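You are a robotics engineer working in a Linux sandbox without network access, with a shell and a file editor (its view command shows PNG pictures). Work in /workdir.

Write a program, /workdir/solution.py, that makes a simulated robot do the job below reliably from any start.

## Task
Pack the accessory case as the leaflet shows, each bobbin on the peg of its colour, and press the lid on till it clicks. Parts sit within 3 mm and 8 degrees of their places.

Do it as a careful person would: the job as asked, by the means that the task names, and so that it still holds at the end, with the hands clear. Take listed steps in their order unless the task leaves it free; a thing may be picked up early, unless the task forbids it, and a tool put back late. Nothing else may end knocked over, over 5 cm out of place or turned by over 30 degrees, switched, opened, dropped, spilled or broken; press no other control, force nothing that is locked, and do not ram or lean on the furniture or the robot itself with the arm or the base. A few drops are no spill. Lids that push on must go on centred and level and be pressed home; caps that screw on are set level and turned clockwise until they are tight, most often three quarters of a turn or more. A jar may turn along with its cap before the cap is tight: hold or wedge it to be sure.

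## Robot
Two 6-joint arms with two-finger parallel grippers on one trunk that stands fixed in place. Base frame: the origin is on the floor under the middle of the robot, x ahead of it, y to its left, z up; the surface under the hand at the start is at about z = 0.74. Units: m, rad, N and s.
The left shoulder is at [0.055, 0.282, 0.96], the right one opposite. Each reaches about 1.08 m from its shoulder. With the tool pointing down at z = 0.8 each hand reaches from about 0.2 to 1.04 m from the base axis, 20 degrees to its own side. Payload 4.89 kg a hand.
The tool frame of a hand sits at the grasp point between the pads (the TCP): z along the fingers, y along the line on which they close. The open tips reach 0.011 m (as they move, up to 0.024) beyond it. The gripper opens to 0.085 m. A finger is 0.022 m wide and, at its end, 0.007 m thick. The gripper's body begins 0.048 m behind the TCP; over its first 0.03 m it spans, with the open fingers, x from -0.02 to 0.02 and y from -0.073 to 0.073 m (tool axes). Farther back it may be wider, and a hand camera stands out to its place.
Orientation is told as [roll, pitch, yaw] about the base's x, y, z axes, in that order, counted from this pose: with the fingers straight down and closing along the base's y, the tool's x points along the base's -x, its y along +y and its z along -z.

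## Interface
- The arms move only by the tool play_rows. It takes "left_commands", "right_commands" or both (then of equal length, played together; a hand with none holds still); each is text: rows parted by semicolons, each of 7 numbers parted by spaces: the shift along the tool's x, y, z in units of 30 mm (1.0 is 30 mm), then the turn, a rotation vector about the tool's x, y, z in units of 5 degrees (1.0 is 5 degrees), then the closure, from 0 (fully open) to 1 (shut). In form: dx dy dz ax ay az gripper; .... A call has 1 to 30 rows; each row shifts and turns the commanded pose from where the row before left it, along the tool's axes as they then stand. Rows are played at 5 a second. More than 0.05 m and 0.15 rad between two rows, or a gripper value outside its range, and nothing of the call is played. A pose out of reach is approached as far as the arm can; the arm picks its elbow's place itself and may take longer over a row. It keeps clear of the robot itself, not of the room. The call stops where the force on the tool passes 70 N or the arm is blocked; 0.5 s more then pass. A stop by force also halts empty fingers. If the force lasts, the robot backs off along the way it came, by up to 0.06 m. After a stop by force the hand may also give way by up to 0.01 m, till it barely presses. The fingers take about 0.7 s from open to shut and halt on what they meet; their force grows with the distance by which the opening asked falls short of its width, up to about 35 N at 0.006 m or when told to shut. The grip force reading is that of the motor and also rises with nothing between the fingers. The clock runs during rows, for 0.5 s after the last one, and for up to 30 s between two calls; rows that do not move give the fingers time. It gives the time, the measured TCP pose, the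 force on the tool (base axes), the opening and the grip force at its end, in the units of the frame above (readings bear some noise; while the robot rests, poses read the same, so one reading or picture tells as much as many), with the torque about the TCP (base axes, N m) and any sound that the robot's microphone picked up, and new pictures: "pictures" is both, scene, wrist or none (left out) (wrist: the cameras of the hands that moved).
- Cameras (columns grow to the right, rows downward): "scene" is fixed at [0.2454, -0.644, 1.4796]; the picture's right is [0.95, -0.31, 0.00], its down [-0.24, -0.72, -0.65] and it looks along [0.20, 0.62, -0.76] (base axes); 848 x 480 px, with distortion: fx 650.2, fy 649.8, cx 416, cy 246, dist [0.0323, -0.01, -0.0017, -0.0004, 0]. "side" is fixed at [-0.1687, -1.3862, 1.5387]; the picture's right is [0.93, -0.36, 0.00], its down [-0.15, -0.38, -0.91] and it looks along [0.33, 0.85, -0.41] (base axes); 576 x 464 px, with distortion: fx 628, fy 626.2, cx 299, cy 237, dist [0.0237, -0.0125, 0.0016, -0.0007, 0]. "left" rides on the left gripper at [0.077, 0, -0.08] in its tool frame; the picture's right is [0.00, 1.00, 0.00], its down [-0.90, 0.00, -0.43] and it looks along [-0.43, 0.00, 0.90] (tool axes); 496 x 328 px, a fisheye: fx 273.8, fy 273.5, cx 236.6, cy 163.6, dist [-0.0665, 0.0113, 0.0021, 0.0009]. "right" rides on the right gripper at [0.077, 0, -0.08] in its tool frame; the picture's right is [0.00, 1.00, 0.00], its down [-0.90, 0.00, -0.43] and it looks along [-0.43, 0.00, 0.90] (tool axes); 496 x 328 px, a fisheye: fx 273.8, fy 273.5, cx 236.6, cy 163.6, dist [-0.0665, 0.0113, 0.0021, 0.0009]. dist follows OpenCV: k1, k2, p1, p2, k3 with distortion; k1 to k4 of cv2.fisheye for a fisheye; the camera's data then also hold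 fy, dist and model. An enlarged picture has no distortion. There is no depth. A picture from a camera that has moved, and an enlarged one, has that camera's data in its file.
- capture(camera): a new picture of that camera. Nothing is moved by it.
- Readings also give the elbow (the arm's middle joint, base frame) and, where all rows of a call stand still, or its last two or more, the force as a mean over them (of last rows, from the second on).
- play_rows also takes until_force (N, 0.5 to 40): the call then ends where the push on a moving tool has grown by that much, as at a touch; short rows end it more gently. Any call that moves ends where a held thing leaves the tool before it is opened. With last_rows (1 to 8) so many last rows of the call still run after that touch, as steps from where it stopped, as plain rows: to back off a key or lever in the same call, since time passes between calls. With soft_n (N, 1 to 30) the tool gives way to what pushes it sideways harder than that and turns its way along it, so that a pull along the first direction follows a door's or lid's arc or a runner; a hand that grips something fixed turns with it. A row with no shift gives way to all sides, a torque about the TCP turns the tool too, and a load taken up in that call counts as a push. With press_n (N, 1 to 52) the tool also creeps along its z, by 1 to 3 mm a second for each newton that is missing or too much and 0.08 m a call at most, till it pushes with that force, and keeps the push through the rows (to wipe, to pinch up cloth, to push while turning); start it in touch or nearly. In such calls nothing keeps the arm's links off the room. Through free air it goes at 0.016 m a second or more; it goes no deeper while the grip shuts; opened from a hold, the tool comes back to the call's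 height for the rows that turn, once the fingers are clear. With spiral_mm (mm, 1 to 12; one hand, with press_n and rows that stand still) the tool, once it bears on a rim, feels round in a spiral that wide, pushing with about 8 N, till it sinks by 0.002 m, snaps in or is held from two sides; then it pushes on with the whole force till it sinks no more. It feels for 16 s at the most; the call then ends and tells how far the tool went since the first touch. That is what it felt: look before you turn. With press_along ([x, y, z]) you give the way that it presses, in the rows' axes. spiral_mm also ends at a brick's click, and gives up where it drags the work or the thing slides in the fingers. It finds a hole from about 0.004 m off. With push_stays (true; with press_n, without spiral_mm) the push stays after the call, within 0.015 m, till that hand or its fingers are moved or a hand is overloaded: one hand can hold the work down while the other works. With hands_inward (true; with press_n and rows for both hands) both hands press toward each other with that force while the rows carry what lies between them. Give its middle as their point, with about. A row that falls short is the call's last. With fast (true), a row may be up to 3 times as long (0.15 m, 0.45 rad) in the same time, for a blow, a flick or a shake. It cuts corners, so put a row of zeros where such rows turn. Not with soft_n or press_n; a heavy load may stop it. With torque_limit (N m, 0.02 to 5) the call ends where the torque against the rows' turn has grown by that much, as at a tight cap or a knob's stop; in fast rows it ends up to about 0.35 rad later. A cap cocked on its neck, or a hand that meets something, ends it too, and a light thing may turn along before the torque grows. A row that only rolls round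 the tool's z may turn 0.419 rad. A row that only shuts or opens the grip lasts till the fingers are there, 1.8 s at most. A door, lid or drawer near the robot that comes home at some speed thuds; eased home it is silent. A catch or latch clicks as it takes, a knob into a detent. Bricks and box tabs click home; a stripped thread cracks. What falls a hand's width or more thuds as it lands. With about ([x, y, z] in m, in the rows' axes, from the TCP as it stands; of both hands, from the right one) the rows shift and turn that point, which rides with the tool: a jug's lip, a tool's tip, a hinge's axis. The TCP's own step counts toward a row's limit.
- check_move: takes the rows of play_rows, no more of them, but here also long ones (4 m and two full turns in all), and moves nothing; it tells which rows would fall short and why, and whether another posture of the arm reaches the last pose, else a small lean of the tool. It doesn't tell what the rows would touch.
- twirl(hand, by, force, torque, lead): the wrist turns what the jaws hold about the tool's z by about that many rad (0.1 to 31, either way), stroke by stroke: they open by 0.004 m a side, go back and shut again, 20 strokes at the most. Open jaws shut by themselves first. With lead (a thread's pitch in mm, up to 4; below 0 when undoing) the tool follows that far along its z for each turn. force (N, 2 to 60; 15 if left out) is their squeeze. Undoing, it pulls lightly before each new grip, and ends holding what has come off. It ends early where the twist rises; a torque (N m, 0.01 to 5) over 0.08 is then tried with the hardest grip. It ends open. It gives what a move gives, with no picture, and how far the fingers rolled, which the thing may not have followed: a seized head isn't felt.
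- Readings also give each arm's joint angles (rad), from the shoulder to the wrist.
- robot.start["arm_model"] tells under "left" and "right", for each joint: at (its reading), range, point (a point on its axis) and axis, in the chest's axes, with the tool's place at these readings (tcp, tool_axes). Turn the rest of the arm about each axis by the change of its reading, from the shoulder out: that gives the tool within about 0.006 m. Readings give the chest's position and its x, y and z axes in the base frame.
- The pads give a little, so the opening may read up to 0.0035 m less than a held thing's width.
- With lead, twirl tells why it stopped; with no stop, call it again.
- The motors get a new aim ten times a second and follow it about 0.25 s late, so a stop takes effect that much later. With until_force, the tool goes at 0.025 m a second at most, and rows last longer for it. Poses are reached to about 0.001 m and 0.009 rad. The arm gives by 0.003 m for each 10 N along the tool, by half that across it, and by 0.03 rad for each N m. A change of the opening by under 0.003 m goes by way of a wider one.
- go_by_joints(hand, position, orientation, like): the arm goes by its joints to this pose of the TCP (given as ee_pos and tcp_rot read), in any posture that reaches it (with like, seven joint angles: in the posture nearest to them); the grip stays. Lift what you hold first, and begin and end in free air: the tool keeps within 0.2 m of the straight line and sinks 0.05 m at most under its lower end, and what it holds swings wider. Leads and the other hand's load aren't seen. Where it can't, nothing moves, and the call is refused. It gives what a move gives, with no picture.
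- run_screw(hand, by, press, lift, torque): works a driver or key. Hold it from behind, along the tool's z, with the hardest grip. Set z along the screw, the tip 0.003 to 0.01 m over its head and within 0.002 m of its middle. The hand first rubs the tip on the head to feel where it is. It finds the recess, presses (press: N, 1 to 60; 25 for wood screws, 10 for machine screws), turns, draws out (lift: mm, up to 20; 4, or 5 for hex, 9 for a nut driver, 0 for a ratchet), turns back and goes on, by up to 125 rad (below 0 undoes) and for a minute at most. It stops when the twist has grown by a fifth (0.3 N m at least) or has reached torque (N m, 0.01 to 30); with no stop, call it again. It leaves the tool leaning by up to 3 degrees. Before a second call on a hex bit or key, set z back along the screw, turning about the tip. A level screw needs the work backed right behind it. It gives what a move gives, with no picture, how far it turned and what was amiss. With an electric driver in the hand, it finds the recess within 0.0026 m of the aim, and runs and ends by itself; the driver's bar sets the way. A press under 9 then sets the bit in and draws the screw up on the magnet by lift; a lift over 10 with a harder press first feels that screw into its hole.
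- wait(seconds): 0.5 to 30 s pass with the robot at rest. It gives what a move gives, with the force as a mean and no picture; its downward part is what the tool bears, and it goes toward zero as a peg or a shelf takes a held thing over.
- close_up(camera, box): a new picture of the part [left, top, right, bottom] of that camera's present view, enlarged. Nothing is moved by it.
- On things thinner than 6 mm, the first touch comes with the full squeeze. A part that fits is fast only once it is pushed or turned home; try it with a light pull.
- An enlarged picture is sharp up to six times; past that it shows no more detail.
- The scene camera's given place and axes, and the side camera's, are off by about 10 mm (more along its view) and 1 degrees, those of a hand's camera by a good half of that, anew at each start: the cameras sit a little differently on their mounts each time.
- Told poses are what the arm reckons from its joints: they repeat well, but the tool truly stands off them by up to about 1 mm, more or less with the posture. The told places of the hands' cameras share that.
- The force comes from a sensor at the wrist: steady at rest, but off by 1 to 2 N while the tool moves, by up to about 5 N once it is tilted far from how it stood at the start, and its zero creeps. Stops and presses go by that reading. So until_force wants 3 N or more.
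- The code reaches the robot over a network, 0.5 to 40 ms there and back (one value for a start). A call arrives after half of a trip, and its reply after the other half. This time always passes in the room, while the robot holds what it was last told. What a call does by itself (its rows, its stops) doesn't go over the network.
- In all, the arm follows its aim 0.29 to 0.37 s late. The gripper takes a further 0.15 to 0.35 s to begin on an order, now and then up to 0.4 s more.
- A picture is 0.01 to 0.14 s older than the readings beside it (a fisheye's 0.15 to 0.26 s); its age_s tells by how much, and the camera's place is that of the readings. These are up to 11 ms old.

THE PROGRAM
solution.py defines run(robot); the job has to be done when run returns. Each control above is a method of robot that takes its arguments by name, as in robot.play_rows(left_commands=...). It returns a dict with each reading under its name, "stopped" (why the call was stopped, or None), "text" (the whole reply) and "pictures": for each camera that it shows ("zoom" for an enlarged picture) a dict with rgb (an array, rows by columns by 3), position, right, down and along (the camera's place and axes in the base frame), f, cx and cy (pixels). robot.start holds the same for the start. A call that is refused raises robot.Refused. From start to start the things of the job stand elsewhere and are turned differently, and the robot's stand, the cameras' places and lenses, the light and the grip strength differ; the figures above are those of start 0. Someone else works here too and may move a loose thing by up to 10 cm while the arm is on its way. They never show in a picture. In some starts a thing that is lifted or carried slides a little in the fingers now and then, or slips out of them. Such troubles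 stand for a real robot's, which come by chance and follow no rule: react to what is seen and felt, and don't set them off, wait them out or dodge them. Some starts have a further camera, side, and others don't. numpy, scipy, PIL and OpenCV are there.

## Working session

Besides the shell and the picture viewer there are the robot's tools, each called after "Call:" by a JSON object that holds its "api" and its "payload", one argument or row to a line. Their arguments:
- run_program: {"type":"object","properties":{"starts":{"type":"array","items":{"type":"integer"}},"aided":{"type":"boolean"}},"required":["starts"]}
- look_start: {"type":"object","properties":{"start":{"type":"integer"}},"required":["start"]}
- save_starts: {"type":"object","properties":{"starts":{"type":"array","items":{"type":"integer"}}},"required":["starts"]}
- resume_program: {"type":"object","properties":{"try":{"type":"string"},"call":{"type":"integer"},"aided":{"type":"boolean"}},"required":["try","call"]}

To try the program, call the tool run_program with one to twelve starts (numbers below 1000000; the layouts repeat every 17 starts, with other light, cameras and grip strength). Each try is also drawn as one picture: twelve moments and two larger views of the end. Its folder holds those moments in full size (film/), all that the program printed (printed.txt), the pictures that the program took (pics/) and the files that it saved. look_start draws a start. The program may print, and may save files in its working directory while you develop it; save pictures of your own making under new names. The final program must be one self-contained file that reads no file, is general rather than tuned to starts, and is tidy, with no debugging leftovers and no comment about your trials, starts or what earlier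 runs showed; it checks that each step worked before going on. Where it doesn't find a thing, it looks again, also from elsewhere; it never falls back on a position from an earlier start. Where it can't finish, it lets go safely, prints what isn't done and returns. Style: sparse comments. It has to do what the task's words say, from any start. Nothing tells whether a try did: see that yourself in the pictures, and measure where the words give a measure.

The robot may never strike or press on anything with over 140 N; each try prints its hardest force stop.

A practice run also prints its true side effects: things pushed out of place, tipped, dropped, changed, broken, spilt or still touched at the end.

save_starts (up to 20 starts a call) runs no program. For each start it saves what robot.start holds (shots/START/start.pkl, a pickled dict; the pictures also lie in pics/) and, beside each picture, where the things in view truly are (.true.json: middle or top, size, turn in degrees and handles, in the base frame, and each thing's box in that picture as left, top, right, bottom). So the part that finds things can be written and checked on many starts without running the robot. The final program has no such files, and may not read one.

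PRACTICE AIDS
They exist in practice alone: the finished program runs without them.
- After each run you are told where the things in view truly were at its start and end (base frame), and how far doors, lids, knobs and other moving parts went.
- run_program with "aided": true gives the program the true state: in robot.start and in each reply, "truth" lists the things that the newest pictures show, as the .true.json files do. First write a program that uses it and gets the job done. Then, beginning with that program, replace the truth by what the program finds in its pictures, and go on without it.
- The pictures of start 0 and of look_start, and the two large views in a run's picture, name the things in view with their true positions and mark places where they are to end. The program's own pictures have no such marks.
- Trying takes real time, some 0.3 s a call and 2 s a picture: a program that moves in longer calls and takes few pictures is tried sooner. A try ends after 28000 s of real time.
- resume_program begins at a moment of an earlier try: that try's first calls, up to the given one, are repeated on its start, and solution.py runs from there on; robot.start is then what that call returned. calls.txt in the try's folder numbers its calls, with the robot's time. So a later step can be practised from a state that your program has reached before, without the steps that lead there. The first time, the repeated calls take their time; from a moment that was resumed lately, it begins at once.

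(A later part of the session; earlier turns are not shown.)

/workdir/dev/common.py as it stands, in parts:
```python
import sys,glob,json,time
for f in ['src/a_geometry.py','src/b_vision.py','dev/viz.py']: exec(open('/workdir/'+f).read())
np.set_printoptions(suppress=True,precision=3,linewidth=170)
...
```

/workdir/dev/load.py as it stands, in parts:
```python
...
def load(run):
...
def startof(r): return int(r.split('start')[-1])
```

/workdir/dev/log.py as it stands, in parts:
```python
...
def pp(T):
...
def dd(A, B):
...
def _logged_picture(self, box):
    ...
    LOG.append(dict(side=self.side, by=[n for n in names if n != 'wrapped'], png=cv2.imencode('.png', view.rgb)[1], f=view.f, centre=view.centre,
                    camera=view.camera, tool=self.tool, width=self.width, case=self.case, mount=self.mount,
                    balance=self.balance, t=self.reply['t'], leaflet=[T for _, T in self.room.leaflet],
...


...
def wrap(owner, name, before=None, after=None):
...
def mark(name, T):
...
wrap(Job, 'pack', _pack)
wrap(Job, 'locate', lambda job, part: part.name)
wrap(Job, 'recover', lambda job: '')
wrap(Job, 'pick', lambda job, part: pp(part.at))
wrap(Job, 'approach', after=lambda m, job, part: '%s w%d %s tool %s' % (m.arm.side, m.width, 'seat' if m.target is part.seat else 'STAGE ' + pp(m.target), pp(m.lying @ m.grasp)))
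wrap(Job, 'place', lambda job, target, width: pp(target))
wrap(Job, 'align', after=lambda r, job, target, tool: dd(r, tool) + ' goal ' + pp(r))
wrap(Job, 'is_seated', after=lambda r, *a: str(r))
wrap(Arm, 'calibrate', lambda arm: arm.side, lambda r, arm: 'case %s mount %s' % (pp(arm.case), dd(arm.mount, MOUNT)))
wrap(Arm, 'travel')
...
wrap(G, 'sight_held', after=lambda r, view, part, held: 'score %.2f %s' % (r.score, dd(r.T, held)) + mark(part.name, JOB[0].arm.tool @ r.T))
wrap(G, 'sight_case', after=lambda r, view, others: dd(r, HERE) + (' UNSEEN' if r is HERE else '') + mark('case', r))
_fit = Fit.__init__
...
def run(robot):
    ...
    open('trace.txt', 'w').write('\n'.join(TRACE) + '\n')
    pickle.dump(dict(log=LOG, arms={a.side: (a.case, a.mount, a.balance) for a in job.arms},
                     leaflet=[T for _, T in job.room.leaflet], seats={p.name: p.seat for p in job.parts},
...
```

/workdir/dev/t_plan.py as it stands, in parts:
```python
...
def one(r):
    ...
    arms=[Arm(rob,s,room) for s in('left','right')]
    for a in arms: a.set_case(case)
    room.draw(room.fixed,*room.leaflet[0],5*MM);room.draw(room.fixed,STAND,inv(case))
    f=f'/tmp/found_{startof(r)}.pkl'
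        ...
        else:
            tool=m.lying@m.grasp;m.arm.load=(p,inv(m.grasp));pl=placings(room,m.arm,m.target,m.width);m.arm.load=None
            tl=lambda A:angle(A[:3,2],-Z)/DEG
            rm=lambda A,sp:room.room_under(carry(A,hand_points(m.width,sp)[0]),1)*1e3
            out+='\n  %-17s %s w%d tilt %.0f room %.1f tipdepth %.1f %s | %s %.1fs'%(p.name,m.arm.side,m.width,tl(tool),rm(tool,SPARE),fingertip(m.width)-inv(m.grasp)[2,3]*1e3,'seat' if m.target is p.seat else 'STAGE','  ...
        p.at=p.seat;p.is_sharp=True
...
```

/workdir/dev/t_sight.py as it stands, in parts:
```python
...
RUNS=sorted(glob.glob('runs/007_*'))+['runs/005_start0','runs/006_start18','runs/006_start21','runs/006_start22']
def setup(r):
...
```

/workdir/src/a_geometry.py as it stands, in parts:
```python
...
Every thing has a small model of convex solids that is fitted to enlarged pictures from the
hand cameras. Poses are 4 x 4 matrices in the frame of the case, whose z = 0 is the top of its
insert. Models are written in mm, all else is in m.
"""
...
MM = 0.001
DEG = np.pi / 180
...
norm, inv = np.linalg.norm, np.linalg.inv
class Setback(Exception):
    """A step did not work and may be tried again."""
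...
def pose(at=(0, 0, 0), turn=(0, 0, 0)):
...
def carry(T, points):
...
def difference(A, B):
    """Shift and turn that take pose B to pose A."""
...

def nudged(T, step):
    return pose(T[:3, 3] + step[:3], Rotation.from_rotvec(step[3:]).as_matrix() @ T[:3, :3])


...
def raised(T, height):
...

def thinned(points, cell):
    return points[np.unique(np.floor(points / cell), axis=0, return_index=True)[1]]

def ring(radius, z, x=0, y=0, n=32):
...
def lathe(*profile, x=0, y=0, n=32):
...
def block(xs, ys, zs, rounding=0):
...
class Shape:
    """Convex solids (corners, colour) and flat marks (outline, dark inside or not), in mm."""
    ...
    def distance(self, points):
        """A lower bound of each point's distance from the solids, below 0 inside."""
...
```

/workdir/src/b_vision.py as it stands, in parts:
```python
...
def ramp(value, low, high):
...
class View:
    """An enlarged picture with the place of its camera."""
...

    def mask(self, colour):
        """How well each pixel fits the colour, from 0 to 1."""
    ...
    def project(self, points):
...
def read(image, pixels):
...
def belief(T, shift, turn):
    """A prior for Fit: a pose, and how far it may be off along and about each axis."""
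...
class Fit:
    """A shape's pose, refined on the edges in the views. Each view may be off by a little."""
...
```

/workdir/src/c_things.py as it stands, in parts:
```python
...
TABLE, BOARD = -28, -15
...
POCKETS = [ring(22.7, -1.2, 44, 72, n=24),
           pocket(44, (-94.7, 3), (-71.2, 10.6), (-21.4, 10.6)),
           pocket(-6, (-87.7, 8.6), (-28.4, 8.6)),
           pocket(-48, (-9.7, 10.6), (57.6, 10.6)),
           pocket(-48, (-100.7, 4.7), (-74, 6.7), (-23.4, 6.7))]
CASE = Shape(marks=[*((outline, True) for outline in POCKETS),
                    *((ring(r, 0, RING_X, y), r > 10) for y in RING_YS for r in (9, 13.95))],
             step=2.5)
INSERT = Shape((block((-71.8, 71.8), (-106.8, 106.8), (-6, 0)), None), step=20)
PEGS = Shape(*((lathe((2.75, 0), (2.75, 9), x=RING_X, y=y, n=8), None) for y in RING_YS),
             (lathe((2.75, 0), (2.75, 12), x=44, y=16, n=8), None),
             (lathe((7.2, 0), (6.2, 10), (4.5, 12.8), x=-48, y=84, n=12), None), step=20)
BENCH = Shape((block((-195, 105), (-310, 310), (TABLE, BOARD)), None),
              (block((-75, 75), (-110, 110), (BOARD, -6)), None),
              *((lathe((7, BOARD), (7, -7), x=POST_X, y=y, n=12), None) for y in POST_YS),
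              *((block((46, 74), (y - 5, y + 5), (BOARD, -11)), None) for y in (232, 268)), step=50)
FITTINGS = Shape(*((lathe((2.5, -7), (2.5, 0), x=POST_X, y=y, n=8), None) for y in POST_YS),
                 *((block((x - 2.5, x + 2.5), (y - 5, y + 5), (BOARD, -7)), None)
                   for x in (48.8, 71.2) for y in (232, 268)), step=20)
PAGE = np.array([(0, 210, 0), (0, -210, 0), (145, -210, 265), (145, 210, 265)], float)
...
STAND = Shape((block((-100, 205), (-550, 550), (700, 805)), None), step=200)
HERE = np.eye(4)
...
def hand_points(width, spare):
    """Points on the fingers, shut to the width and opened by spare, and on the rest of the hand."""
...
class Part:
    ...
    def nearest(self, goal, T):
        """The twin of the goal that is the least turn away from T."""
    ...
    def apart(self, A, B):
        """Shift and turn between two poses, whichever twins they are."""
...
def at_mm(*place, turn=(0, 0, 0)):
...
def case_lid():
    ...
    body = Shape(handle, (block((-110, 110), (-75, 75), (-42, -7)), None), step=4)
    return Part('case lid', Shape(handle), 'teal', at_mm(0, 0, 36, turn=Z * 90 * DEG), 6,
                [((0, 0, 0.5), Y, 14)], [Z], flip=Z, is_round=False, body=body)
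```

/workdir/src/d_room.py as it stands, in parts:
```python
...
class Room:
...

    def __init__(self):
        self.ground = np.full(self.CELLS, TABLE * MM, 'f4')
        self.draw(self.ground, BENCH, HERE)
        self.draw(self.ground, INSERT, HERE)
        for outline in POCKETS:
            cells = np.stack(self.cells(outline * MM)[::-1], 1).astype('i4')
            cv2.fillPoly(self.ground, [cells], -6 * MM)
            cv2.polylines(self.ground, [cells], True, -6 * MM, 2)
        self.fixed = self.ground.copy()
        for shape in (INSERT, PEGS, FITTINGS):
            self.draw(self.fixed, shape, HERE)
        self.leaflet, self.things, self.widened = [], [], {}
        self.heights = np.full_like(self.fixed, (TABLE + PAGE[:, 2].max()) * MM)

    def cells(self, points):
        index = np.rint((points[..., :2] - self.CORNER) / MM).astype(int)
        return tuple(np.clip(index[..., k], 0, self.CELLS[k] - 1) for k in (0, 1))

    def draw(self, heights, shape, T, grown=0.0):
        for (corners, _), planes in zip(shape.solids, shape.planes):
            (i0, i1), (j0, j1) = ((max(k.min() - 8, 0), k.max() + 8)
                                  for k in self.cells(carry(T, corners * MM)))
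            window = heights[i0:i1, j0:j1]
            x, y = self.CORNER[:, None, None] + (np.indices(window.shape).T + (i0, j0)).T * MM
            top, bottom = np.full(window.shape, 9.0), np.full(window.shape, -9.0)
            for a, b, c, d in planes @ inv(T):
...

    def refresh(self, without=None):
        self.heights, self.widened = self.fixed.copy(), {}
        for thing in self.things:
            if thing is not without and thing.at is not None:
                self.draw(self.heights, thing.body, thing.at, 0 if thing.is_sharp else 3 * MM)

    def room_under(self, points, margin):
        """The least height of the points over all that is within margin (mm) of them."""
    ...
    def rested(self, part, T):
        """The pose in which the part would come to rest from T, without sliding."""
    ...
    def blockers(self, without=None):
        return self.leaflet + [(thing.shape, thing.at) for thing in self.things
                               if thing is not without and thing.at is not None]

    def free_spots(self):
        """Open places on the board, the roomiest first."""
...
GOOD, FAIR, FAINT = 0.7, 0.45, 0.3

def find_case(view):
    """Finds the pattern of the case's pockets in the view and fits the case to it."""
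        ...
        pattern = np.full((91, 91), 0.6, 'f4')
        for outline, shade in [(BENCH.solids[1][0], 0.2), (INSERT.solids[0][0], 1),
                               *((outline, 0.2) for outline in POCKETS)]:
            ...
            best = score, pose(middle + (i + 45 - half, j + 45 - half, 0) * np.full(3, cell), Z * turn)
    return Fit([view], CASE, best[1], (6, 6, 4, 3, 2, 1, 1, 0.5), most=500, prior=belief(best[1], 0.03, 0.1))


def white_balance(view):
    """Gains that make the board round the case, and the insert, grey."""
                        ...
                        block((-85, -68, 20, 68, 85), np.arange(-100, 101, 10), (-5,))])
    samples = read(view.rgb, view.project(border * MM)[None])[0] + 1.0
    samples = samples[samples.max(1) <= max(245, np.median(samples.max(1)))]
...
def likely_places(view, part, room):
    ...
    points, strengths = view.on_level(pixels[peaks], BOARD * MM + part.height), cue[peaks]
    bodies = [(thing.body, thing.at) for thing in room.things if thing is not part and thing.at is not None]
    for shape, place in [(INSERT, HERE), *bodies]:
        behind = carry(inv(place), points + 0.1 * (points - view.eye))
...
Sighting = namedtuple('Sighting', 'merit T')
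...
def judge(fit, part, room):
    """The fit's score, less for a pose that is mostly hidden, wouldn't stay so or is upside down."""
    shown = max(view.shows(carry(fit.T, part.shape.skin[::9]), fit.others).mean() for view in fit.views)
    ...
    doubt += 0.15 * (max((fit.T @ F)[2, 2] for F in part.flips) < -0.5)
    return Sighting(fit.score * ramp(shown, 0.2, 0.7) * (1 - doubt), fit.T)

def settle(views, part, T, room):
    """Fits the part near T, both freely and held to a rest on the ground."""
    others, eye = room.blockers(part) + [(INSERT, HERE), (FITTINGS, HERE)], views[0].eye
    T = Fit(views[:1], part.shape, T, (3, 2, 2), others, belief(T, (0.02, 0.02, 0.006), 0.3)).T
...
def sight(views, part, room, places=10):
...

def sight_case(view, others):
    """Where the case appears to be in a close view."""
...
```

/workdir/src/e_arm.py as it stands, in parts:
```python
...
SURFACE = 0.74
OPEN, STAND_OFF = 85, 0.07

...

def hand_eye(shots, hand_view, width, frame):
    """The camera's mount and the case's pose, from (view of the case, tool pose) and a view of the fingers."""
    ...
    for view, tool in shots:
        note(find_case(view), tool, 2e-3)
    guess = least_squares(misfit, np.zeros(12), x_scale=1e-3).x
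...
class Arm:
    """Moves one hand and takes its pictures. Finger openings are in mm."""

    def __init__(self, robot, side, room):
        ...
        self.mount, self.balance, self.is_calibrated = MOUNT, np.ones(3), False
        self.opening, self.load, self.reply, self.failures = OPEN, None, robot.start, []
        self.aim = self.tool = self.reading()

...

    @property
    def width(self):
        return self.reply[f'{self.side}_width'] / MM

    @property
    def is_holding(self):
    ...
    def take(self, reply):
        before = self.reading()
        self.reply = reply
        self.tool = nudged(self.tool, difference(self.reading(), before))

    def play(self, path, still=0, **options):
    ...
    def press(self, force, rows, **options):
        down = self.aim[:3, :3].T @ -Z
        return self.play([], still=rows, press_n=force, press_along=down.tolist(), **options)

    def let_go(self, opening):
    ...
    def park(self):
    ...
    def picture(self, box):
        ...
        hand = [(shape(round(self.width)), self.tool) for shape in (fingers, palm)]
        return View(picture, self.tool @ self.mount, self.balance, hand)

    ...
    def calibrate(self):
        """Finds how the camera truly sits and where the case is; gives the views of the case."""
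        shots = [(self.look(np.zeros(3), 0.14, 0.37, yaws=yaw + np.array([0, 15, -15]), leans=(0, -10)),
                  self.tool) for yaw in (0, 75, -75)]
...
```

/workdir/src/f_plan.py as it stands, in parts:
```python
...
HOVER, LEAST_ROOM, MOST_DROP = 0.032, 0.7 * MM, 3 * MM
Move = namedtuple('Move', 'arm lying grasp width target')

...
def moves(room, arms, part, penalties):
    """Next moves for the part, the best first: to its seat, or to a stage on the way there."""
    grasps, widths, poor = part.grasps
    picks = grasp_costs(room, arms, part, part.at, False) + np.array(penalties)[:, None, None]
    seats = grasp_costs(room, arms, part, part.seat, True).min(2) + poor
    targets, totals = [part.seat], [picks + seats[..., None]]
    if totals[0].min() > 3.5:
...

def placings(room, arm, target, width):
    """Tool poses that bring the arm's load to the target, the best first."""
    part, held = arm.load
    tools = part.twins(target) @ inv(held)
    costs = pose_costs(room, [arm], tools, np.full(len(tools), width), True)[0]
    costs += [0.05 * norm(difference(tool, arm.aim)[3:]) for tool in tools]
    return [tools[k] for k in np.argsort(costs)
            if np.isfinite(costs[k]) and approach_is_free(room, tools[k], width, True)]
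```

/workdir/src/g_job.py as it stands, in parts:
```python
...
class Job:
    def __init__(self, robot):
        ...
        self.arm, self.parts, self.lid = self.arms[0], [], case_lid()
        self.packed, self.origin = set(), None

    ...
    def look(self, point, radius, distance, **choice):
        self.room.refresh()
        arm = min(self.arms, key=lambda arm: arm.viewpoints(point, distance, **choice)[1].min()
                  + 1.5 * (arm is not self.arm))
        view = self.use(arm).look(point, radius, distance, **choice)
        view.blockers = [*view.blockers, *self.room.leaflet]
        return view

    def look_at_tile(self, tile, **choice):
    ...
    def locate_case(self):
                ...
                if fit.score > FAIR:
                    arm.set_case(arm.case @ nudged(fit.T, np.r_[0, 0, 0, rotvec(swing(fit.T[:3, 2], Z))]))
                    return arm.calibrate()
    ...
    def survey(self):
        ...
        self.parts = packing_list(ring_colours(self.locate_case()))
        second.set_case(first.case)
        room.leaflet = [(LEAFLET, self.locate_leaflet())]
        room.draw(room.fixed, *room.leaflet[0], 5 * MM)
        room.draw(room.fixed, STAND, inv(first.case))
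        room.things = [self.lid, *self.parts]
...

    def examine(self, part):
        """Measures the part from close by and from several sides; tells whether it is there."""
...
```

```bash
cd /workdir && rm -rf /tmp/src_v2 && cp -r src /tmp/src_v2 && python - <<'E'
def edit(p,*pairs):
    s=open(p).read()
    for a,b in pairs:
        assert a in s,(p,a)
        s=s.replace(a,b)
    open(p,'w').write(s)

edit('src/c_things.py',
("""INSERT = Shape((block((-71.8, 71.8), (-106.8, 106.8), (-6, 0)), None), step=20)
""","""TRAY = Shape((block((-75, 75), (-110, 110), (BOARD, -6)), None),
             (block((-71.8, 71.8), (-106.8, 106.8), (-6, 0)), None), step=20)
INSERT = Shape(TRAY.solids[1], step=20)
"""),
("""              (block((-75, 75), (-110, 110), (BOARD, -6)), None),
              *((lathe((7""","""              *((lathe((7"""),
("at_mm(0, 0, 36, turn","at_mm(0, 0, 35.4, turn"))

s=open('src/d_room.py').read()
a=s.index("    def __init__(self):");b=s.index("    def cells(")
s=s[:a]+'''    def __init__(self):
        self.bare = np.full(self.CELLS, TABLE * MM, 'f4')
        self.draw(self.bare, BENCH, HERE)
        self.fixtures = self.bare.copy()
        self.draw(self.fixtures, FITTINGS, HERE)
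        self.leaflet, self.things, self.widened = [], [], {}
        self.heights = np.full_like(self.bare, (TABLE + PAGE[:, 2].max()) * MM)
        self.move_case(HERE)

    def move_case(self, T):
        """Stands the case on the board at T, with all that is in it."""
        for thing in self.things:
            if thing.at is not None and self.is_over_case(thing.at):
                thing.at = flattened(T) @ inv(self.case) @ thing.at
        self.case, self.ground = flattened(T), self.bare.copy()
        self.draw(self.ground, TRAY, self.case)
        for outline in POCKETS:
            cells = np.stack(self.cells(carry(self.case, outline * MM))[::-1], 1).astype('i4')
            cv2.fillPoly(self.ground, [cells], -6 * MM)
            cv2.polylines(self.ground, [cells], True, -6 * MM, 2)

    def is_over_case(self, T):
        return (np.abs((inv(self.case) @ T)[:2, 3]) < TRAY.corners.max(0)[:2]).all()

'''+s[b:]
a=s.index("def sight_case(")
s=s[:a]+'''def sight_case(view, room, others):
    """The pose in which a close view shows the case, near where it last was; None if it is gone."""
    def fit(T, reaches, most):
        return Fit([view], CASE, T, reaches, others,
                   belief(flattened(T), (3 * MM, 3 * MM, 0.2 * MM), (0.001, 0.001, 0.02)), most)

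    starts = [room.case, *(pose(step) @ room.case for step in ring(3.5 * MM, 0, n=6))]
    rough = max((fit(T, (2.5, 2, 1), 400) for T in starts), key=lambda f: f.score)
    fine = fit(rough.T, (1, 0.5, 0.5), 900)
    return fine.T if fine.score > 0.35 else None
'''
open('src/d_room.py','w').write(s)
edit('src/d_room.py',
("""        self.heights, self.widened = self.fixed.copy(), {}
""","""        self.heights, self.widened = self.fixtures.copy(), {}
        for shape in (TRAY, PEGS):
            self.draw(self.heights, shape, self.case)
"""),
("""        return self.leaflet + [(thing.shape, thing.at) for thing in self.things
                               if thing is not without and thing.at is not None]
""","""        return self.leaflet + [(thing.shape, thing.at) for thing in self.others(without)]

    def screens(self, part):
        \"\"\"All that may hide the part.\"\"\"
        return [*self.blockers(part), (INSERT, self.case), (FITTINGS, HERE)]
"""),
("""    def refresh(self, without=None):""","""    def others(self, part):
        return [thing for thing in self.things if thing is not part and thing.at is not None]

    def refresh(self, without=None):"""),
("""        for thing in self.things:
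            if thing is not without and thing.at is not None:
                self.draw(self.heights, thing.body, thing.at, 0 if thing.is_sharp else 3 * MM)
""","""        for thing in self.others(without):
            self.draw(self.heights, thing.body, thing.at, 0 if thing.is_sharp else 3 * MM)
"""),
("(BENCH.solids[1][0], 0.2), (INSERT.solids[0][0], 1)","(TRAY.solids[0][0], 0.2), (TRAY.solids[1][0], 1)"),
("def find_case(view):","def find_case(view, others=()):"),
("    return Fit([view], CASE, best[1], (6, 6, 4, 3, 2, 1, 1, 0.5), most=500, prior=belief(best[1], 0.03, 0.1))",
 "    return Fit([view], CASE, best[1], (6, 6, 4, 3, 2, 1, 1, 0.5), others, belief(best[1], 0.03, 0.1), 500)"),
("def white_balance(view):","def white_balance(view, case):"),
("view.project(border * MM)[None]","view.project(carry(case, border * MM))[None]"),
("""    bodies = [(thing.body, thing.at) for thing in room.things if thing is not part and thing.at is not None]
    for shape, place in [(INSERT, HERE), *bodies]:""","""    for shape, place in [(INSERT, room.case), *((thing.body, thing.at) for thing in room.others(part))]:"""),
("room.blockers(part) + [(INSERT, HERE), (FITTINGS, HERE)], views[0].eye","room.screens(part), views[0].eye"),
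("""    return Sighting(fit.score * ramp(shown, 0.2, 0.7) * (1 - doubt), fit.T)""",
"""    skin = carry(fit.T, part.shape.skin[::9])
    inside = max(((thing.shape.distance(carry(inv(thing.at), skin)) < 0).mean() for thing in room.others(part)),
                 default=0)
    return Sighting(fit.score * ramp(shown, 0.2, 0.7) * ramp(inside, 0.5, 0.1) * (1 - doubt), fit.T)"""),
("that is mostly hidden, wouldn't stay so or is upside down","that is hidden, unsteady, upside down or inside another thing"))

edit('src/a_geometry.py',
("def thinned(","""def flattened(T):
    return pose((*T[:2, 3], 0), Z * np.arctan2(T[1, 0], T[0, 0]))


def thinned("""),
("""Poses are 4 x 4 matrices in the frame of the case, whose z = 0 is the top of its
insert.""","""Poses are 4 x 4 matrices in the frame of the case as first seen, whose z = 0 is the
top of its insert."""),
("top of its insert. Models are written in mm, all else is in m.","top of its insert. Models and finger openings are written in mm, all else is in m."))

s=open('src/e_arm.py').read()
s=s.replace('self.case','self.frame').replace('set_case','set_frame')
open('src/e_arm.py','w').write(s)
edit('src/e_arm.py',
("""    def set_frame(self, case):
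        change = inv(case) @ self.frame
        self.frame, self.aim, self.tool = case, change""","""    def set_frame(self, frame):
        change = inv(frame) @ self.frame
        self.frame, self.aim, self.tool = frame, change"""),
('''"""Moves one hand and takes its pictures. Finger openings are in mm."""''','''"""Moves one hand and takes its pictures. Its frame is the room's pose in the robot's base frame."""'''),
("def hand_eye(shots, hand_view, width, frame):","def hand_eye(shots, hand_view, width, frame, others):"),
("note(find_case(view), tool, 2e-3)","note(find_case(view, others), tool, 2e-3)"),
("""        self.opening, self.load, self.reply, self.failures = OPEN, None, robot.start, []
""","""        self.opening, self.load, self.reply = OPEN, None, robot.start
        self.failures, self.heard = [], ''
"""),
("""        self.reply = reply
""","""        self.reply = reply
        self.heard += ''.join(text for text in reply['text'].splitlines() if text.startswith('heard'))
"""),
("""        down = self.aim[:3, :3].T @ -Z
        return self.play([], still=rows, press_n=force, press_along=down.tolist(), **options)
""","""        \"\"\"Pushes down with the force, then eases off.\"\"\"
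        down = (self.aim[:3, :3].T @ -Z).tolist()
        if not self.play([], rows, press_n=force, press_along=down, **options):
            self.play([], 3 + force // 8, press_n=2, press_along=down)
"""),
("""        shots = [(self.look(np.zeros(3), 0.14""","""        known = self.room.case
        shots = [(self.look(known[:3, 3], 0.14"""),
("""        self.mount, case = hand_eye(shots, self.picture((80, 130, 400, 328)), round(self.width), self.frame)
        self.set_frame(self.frame @ case)
        views = [View(view.picture, inv(case) @ tool @ self.mount, self.balance) for view, tool in shots]
        self.balance, self.is_calibrated = white_balance(views[0]), True
""","""        self.mount, case = hand_eye(shots, self.picture((80, 130, 400, 328)), round(self.width), self.frame,
                                    self.room.blockers())
        self.set_frame(self.frame @ case @ inv(known))
        views = [View(view.picture, known @ inv(case) @ tool @ self.mount, self.balance) for view, tool in shots]
        self.balance, self.is_calibrated = white_balance(views[0], known), True
"""),
("""        return View(picture, self.tool @ self.mount, self.balance, hand)""","""        return View(picture, self.tool @ self.mount, self.balance, hand + self.room.leaflet)"""))

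edit('src/f_plan.py',
("""    seats = grasp_costs(room, arms, part, part.seat, True).min(2) + poor
    targets, totals = [part.seat], [picks + seats[..., None]]""","""    seats = grasp_costs(room, arms, part, room.case @ part.seat, True).min(2) + poor
    targets, totals = [None], [picks + seats[..., None]]"""),
('''"""Next moves for the part, the best first: to its seat, or to a stage on the way there."""''','''"""Next moves for the part, the best first: to its seat, or to a stage on the way there."""'''),
("'arm lying grasp width target'","'arm lying grasp width stage'"),
('''    """Tool poses that bring the arm's load to the target, the best first."""''','''    """Tool poses that bring the arm's load to the target, with their costs, the best first."""'''),
("    return [tools[k] for k in np.argsort(costs)","    return [(costs[k], tools[k]) for k in np.argsort(costs)"))

edit('src/b_vision.py',
("""    def mask(self, colour):""","""    def moved(self, change):
        \"\"\"The same picture as if taken from elsewhere.\"\"\"
        return View(self.picture, change @ self.camera, self.balance,
                    [(shape, change @ place) for shape, place in self.blockers])

    def mask(self, colour):"""))

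s=open('src/g_job.py').read()
a=s.index("    def examine(")
s=s[:a]+'''    def track_case(self, view, hiding=()):
        """Notes where the case has slid to; gives the pose in which the view shows it, or None."""
        case = sight_case(view, self.room, [*self.room.blockers(), *hiding])
        if case is not None:
            self.room.move_case(case)
        return case

    def find_case_again(self):
        for yaws in ((0, 15, -15), (60, -60)):
            fit = find_case(self.look(self.room.case[:3, 3], 0.24, 0.4, yaws=yaws))
            if fit.score > FAINT and abs(fit.T[2, 3]) < 5 * MM:
                return self.room.move_case(fit.T)
        raise Setback('the case is not seen')

    def registered(self, view):
        """A view of the case, moved so that it agrees with the room."""
        case = self.track_case(view)
        return view if case is None else view.moved(self.room.case @ inv(case))

    def examine(self, part, views=()):
        """Measures the part from close by and from several sides; tells whether it is there."""
        views, part.is_sharp = list(views), False
        for _ in range(3):
            in_case = self.room.is_over_case(part.at)
            radius = 0.07 if in_case else part.shape.radius + 0.025
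            view = self.look(part.at[:3, 3], radius, 0.2, earlier=views, leans=SLANTED)
            views.append(self.registered(view) if in_case else view)
            found = sight(views, part, self.room, places=2)
            if found.merit > FAINT:
                if norm((found.T - part.at)[:3, 3]) > 0.025:
                    views = views[-1:]
                part.at = found.T
            if len(views) > 1 and not FAINT < found.merit < 0.58:
                break
        part.is_sharp = len(views) > 1 and found.merit > FAIR
        return part.is_sharp

    def locate(self, part, views=()):
        """Finds the part where it was, or else round there, or else anywhere on the table."""
        if part.at is not None and self.examine(part, views):
            return
        near = [] if part.at is None else [tuple(part.at[:2, 3] / MM)]
        tiles = near + sorted(TILES, key=lambda tile: sum(norm(np.subtract(tile, n)) for n in near)) + OUTER_TILES
        for choice, tile in itertools.product(({}, dict(leans=SLANTED, yaws=(75, -75, 120, -120))), tiles):
            part.at = None
            with contextlib.suppress(Setback):
                found = sight([self.look_at_tile(tile, **choice)], part, self.room)
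                part.at = found.T
                if found.merit > FAINT and self.examine(part):
                    return
        part.at = None
        raise Failure(f'the {part.name} was not found')

    def is_seated(self, part, T):
        shift, turn = part.apart(T, self.room.case @ part.seat)
        return shift < 2.2 * MM and turn < 4.5 * DEG

    def approach(self, part):
        """Brings a hand in front of the best grasp that it can get to."""
        self.room.refresh(without=part)
        options = moves(self.room, self.arms, part, [1.0 * (arm is not self.arm) for arm in self.arms])
        for move in itertools.islice(options, 12):
            self.room.refresh()
            arm, tool = self.use(move.arm), move.lying @ move.grasp
            try:
                arm.opening = min(move.width + SPARE, OPEN)
                arm.travel(backed(tool), then=line(backed(tool), tool))
                return move
            except Setback:
                arm.failures.append((tool, np.inf))
                self.room.refresh(without=part)
        raise Setback(f'the {part.name} is out of reach')

    def pick(self, part):
        move = self.approach(part)
        arm = move.arm
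        view = arm.zoom(part.at[:3, 3], part.shape.radius + 0.015)
        fit = Fit([view], part.shape, move.lying, (2.5, 2, 1, 1, 0.5), self.room.screens(part),
                  belief(move.lying, (2 * MM, 2 * MM, 0.5 * MM), (0.01, 0.01, 0.03)))
        if fit.score < FAIR or norm((fit.T - move.lying)[:3, 3]) > 3 * MM:
            arm.failures.append((move.lying @ move.grasp, 0.3))
            raise Setback(f'the {part.name} has moved')
        lying = part.nearest(fit.T, move.lying)
        tool = lying @ move.grasp
        arm.move(line(arm.aim, backed(tool)), still=0)
        why = arm.feel(backed(tool, 0.016), 5 * MM) or arm.feel(tool, 2 * MM)
        if why and norm((arm.tool - tool)[:3, 3]) > 2 * MM:
            arm.failures.append((tool, 1))
            raise Setback('the fingers met something')
        arm.grip(move.width - SQUEEZE)
        if not -4.5 < arm.width - move.width < 2.5:
            arm.failures.append((tool, 0.5))
            arm.grip(move.width + SPARE)
            raise Setback(f'the {part.name} is not in the fingers as meant')
        arm.load, self.origin, part.at = (part, inv(arm.aim) @ lying), lying, None
        return move

    def align(self, stage, tool):
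        """Looks at the load and the case; gives the tool pose that sets the load down."""
        arm = self.arm
        part, held = arm.load
        view = arm.zoom((arm.tool @ held)[:3, 3], part.shape.radius + 0.012)
        fit = sight_held(view.moved(inv(arm.tool)), part, held)
        if not arm.is_holding or fit.score < FAINT:
            raise Setback(f'the {part.name} is not seen in the fingers')
        arm.load, target = (part, fit.T), stage
        if stage is None:
            view = arm.zoom((self.room.case @ part.seat)[:3, 3] * (1, 1, 0), 0.08)
            case = self.track_case(view, [(part.shape, arm.tool @ fit.T)])
            if case is None:
                self.find_case_again()
                raise Setback('the case has moved')
            target = case @ part.seat
        return part.nearest(target, tool @ fit.T) @ inv(fit.T)

    def hover(self, stage):
        """Carries the load to just over its seat or a stage; gives the tool pose that sets it down."""
        arm, part = self.arm, self.arm.load[0]
        for _ in range(3):
            self.room.refresh()
            options = placings(self.room, arm, self.room.case @ part.seat if stage is None else stage)
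            planned = next((tool for _, tool in options[:6] if arm.route(raised(tool, HOVER), [tool])), None)
            if planned is None:
                raise Setback(f'the {part.name} cannot be set down as it is held')
            arm.travel(raised(planned, HOVER))
            tool = self.align(stage, planned)
            if is_near(tool, planned, 5 * MM, 6 * DEG):
                break
        for _ in range(3):
            above = raised(tool, max((arm.aim - tool)[2, 3], part.entry + 4 * MM))
            arm.move(line(arm.aim, above) + line(above, raised(tool, part.entry + 4 * MM), 0.012))
            planned, tool = tool, self.align(stage, tool)
            if is_near(tool, planned, 1.5 * MM, 2 * DEG):
                return tool
        raise Setback(f'the {part.name} keeps sliding')

    def lower(self, stage):
        """Sets the load down, working it in where it catches on a rim or a peg."""
        arm, part = self.arm, self.arm.load[0]
        tool = self.hover(stage)
        self.room.refresh()
        room = self.room.room_under(carry(tool, hand_points(arm.held_width, RELEASE)[0]), 1)
        depth = np.clip(room - LEAST_ROOM, -MOST_DROP, 1.5 * MM)
        arm.move(line(arm.aim, raised(tool, part.entry + 3 * MM)), still=0)
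        arm.feel(raised(tool, -depth), 1.2 * MM, 4)

        def height():
            if not arm.is_holding:
                raise Setback(f'the {part.name} slipped out')
            return (arm.tool - tool)[2, 3] + min(depth, 0)

        if stage is None and height() > 1.5 * MM:
            arm.press(10, 5)
        if stage is None and height() > 2.5 * MM:
            arm.press(8, 3, spiral_mm=3)
        if height() > (2.5 if stage is None else 5) * MM:
            raise Setback(f'the {part.name} does not go down')

    def place(self, stage):
        arm, part = self.arm, self.arm.load[0]
        for tries_left in (2, 1, 0):
            try:
                self.lower(stage)
                if part is self.lid and stage is None:
                    self.press_lid()
                break
            except Setback:
                arm.grip(arm.opening)
                if not (arm.is_holding and tries_left):
                    raise
                arm.move(line(arm.aim, raised(arm.aim, 0.02), 0.01), still=0)
        part.at = arm.tool @ arm.load[1]
        arm.let_go(arm.held_width + RELEASE)

    def press_lid(self):
        arm = self.arm
        for force in (28, 36, 45):
            arm.heard = ''
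            arm.press(force, 10)
            if 'snap' in arm.heard or 'click' in arm.heard:
                self.is_shut = True
                return
        raise Setback('the lid does not click')

    def recover(self):
        """Frees the hand after a setback, setting down what it still holds."""
        arm = self.arm
        arm.grip(arm.opening)
        self.room.refresh()
        if arm.is_holding:
            spots = [(placings(self.room, arm, T), T) for T in stages(self.room, arm.load[0])]
            spots = sorted((spot for spot in spots if spot[0]), key=lambda spot: spot[0][0][0])
            for stage in [*(T for _, T in spots[:2]), self.origin]:
                with contextlib.suppress(Setback):
                    if arm.is_holding:
                        return self.place(stage)
        if arm.load:
            part, held = arm.load
            if arm.is_holding:
                arm.feel(raised(arm.aim, TABLE * MM - arm.aim[2, 3]), 3 * MM)
            part.at = self.room.rested(part, arm.tool @ held)
            arm.let_go(arm.held_width + RELEASE)
        elif not arm.is_free(arm.aim[None])[0]:
            arm.move(line(arm.aim, backed(arm.aim), 0.02))

    def pack(self, part):
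        views = []
        for _ in range(ATTEMPTS):
            try:
                self.locate(part, views)
                views = []
                if part is not self.lid and self.is_seated(part, part.at):
                    return
                stage = self.pick(part).stage
                self.place(stage)
                if stage is None and part is not self.lid:
                    views = [self.registered(self.arm.zoom(part.at[:3, 3], 0.06))]
            except Setback:
                views = []
                with contextlib.suppress(Setback):
                    self.recover()
            if self.is_shut:
                return
        raise Failure(f'the {part.name} could not be put in its place')

    def strays(self):
        """The parts that two views of the whole case don't show in their seats."""
        views = []
        for _ in range(2):
            views.append(self.registered(self.look(self.room.case[:3, 3], 0.125, 0.27, earlier=views, leans=(-10, -16))))
        sightings = [settle(views, part, part.at, self.room) for part in self.parts]
        return [part for part, found in zip(self.parts, sightings)
                if found.merit < FAIR or not self.is_seated(part, found.T)]

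    def do(self):
        self.survey()
        for part in self.parts:
            self.pack(part)
        for part in self.strays():
            self.pack(part)
        self.pack(self.lid)

    def undone(self):
        names = [part.name for part in self.parts if part.at is None or not self.is_seated(part, part.at)]
        return (names if self.parts else ['all parts']) + [self.lid.name] * (not self.is_shut)


def run(robot):
    job = Job(robot)
    try:
        job.do()
    except (Failure, Setback) as reason:
        print(f'Not in place: {", ".join(job.undone())} ({reason})')
    with contextlib.suppress(Setback):
        job.room.refresh()
        job.arm.park()
'''
open('src/g_job.py','w').write(s)
edit('src/g_job.py',
("self.packed, self.origin = set(), None","self.origin, self.is_shut = None, False"),
("""        arm = min(self.arms, key=lambda arm: arm.viewpoints(point, distance, **choice)[1].min()
                  + 1.5 * (arm is not self.arm))
        view = self.use(arm).look(point, radius, distance, **choice)
        view.blockers = [*view.blockers, *self.room.leaflet]
        return view
""","""        arm = self.arm if self.arm.load else min(
            self.arms, key=lambda arm: arm.viewpoints(point, distance, **choice)[1].min() + 1.5 * (arm is not self.arm))
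        return self.use(arm).look(point, radius, distance, **choice)
"""),
("arm.set_case(arm.case @","arm.set_frame(arm.frame @"),
("second.set_case(first.case)","second.set_frame(first.frame)"),
("""        room.draw(room.fixed, *room.leaflet[0], 5 * MM)
        room.draw(room.fixed, STAND, inv(first.case))""","""        room.draw(room.fixtures, *room.leaflet[0], 5 * MM)
        room.draw(room.fixtures, STAND, inv(first.frame))"""))
edit('src/a_geometry.py',("def nudged(","""def is_near(A, B, shift, turn):
    step = difference(A, B)
    return norm(step[:3]) < shift and norm(step[3:]) < turn


def nudged("""))
edit('src/e_arm.py',("OPEN, STAND_OFF = 85, 0.07","OPEN, SQUEEZE, STAND_OFF = 85, 9, 0.07"),
("""    def set_frame(""","""    @property
    def held_width(self):
        return round(self.opening + SQUEEZE)

    def set_frame("""))
edit('src/f_plan.py',("def placings(room, arm, target, width):","def placings(room, arm, target):"),
("    part, held = arm.load\n","    (part, held), width = arm.load, arm.held_width\n"))

edit('dev/log.py',("case=self.case,","case=self.frame, tray=self.room.case,"),("(a.case, a.mount","(a.frame, a.mount"),
("'seat' if m.target is part.seat else 'STAGE ' + pp(m.target)","'seat' if m.stage is None else 'STAGE ' + pp(m.stage)"),
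("lambda job, target, width: pp(target)","lambda job, stage: pp(stage)"),
("wrap(Job, 'locate', lambda job, part: part.name)","wrap(Job, 'locate', lambda job, part, *a: part.name)\nwrap(Job, 'lower')\nwrap(Job, 'press_lid')\nwrap(Job, 'strays', lambda job: '', lambda r, job: str([p.name for p in r]))"),
("after=lambda r, *a: str(r))","after=lambda r, job, part, T: '%s %s %s' % (r, part.name, dd(part.nearest(T, job.room.case @ part.seat), job.room.case @ part.seat)))"),
("pp(arm.case)","pp(arm.frame)"),
("lambda r, view, others: dd(r, HERE) + (' UNSEEN' if r is HERE else '') + mark('case', r))","lambda r, view, room, others: ('UNSEEN' if r is None else dd(r, HERE)) + mark('case', r))"))
edit('dev/t_plan.py',("a.set_case(case)","a.set_frame(case)"),("room.fixed","room.fixtures"),
("pl=placings(room,m.arm,m.target,m.width)","m.arm.opening=m.width-9;pl=[t for _,t in placings(room,m.arm,p.seat if m.stage is None else m.stage)]"),("m.target is p.seat","m.stage is None"))
E
python build.py log && python -c "exec(open('/workdir/solution.py').read())" && python -m pyflakes solution.py 2>&1 | head
cat > dev/t_why.py <<'E'
__name__='x'
exec(open('/workdir/dev/t_sight.py').read())
class R: pass
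for arg in sys.argv[1:]:
    st,name=arg.split(':');r=[r for r in RUNS if str(startof(r))==st][0]
    room,views,T=setup(r);D=load(r);case=D['arms']['left'][0]
    rob=R();rob.start=pickle.load(open(f'shots/{startof(r)%17}/start.pkl','rb'))
    arms=[Arm(rob,s,room) for s in('left','right')]
    for a in arms: a.set_frame(case)
    room.draw(room.fixtures,*room.leaflet[0],5*MM);room.draw(room.fixtures,STAND,inv(case))
    F=pickle.load(open(f'/tmp/found_{st}.pkl','rb'))
    for p in room.things: p.at=F[p.name]
    for p in room.things[1:]:
        if name in p.name: break
        p.at=p.seat;p.is_sharp=True
    room.refresh(without=p)
    print(arg,'at',p.at[:3,3]*1e3,'base',(case@p.at)[:3,3]*1e3,'up',p.at[2,:3],'x',p.at[:3,0],'z',p.at[:3,2])
    g,w,poor=p.grasps
    picks=grasp_costs(room,arms,p,p.at,False);seats=grasp_costs(room,arms,p,p.seat,True).min(2)+poor
    for k,a in enumerate(arms):
        for ww in np.unique(w):
            m=w==ww;tot=(picks[k].min(1)+seats[k])[m];i=np.flatnonzero(m)[tot.argmin()]
            print('  ',a.side,ww,'pick %.2f (%d) seat %.2f (%d) both %.2f = %.2f + %.2f'%(picks[k][m].min(),np.isfinite(picks[k][m].min(1)).sum(),seats[k][m].min(),np.isfinite(seats[k][m]).sum(),tot.min(),picks[k][i].min(),seats[k][i]))
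    S=stages(room,p);print('   spots',[s*1e3 for s in room.free_spots()],len(S))
E
OMP_NUM_THREADS=1 timeout 300 python dev/t_why.py 17:brush 19:slide 32:brush 19:thimble 33:thimble
```

```text
1778 lines
python3.13: No module named pyflakes
17:brush at [-210.596  193.633  -14.598] base [259.084 197.714 754.235] up [0.153 0.229 0.961] x [ 0.488 -0.859  0.153] z [-0.275  0.015  0.961]
   left 12 pick inf (0) seat 0.57 (136) both inf = inf + inf
   left 15 pick inf (0) seat inf (0) both inf = inf + inf
   left 76 pick 0.60 (12) seat 1.48 (28) both inf = inf + inf
   right 12 pick inf (0) seat 0.57 (136) both inf = inf + inf
   right 15 pick inf (0) seat inf (0) both inf = inf + inf
   right 76 pick 0.24 (16) seat 1.48 (28) both inf = inf + inf
   spots [array([-92., 207.]), array([ -5., 181.]), array([  42., -174.])] 48
19:slide at [-211.627   54.417  -20.33 ] base [409.535 110.727 745.499] up [ 0.004 -0.     1.   ] x [0.086 0.996 0.004] z [-0.001 -0.004  1.   ]
   left 17 pick inf (0) seat inf (0) both inf = inf + inf
   left 19 pick inf (0) seat 0.56 (110) both inf = inf + inf
   left 66 pick inf (0) seat inf (0) both inf = inf + inf
   right 17 pick inf (0) seat inf (0) both inf = inf + inf
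   right 19 pick inf (0) seat 0.56 (106) both inf = inf + inf
   right 66 pick inf (0) seat inf (0) both inf = inf + inf
   spots [array([-92., 207.]), array([ -5., 181.]), array([-136.,  -85.])] 48
32:brush at [118.02  -15.859 -22.361] base [788.426 -11.467 745.659] up [-0.004  1.    -0.004] x [-0.149 -0.989 -0.004] z [-0.989  0.149 -0.004]
   left 12 pick inf (0) seat 0.57 (128) both inf = inf + inf
   left 15 pick inf (0) seat inf (0) both inf = inf + inf
   left 76 pick inf (0) seat 1.48 (28) both inf = inf + inf
   right 12 pick inf (0) seat 0.57 (134) both inf = inf + inf
   right 15 pick inf (0) seat inf (0) both inf = inf + inf
   right 76 pick inf (0) seat 1.66 (28) both inf = inf + inf
   spots [array([-18., 190.]), array([-134., -119.]), array([-79., 257.])] 48
19:thimble at [152.465   6.449 -20.083] base [773.557  62.229 745.548] up [ 0.976 -0.169 -0.137] x [-0.121  0.181  0.976] z [-0.987  0.079 -0.137]
   left 17 pick 0.26 (16) seat 1.39 (150) both inf = inf + inf
   right 17 pick 0.31 (16) seat 1.39 (150) both inf = inf + inf
   spots [array([-92., 207.]), array([ -5., 181.]), array([-136.,  -85.])] 30
33:thimble at [ 25.736 355.661 -19.914] base [645.225 260.789 748.447] up [ 0.988 -0.003 -0.152] x [-0.023 -0.151  0.988] z [-0.133 -0.979 -0.152]
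   left 17 pick 0.01 (148) seat 1.39 (150) both inf = inf + inf
   right 17 pick 0.11 (64) seat 1.39 (150) both inf = inf + inf
   spots [array([-92., 207.]), array([ -5., 181.]), array([-132., -128.])] 30
```

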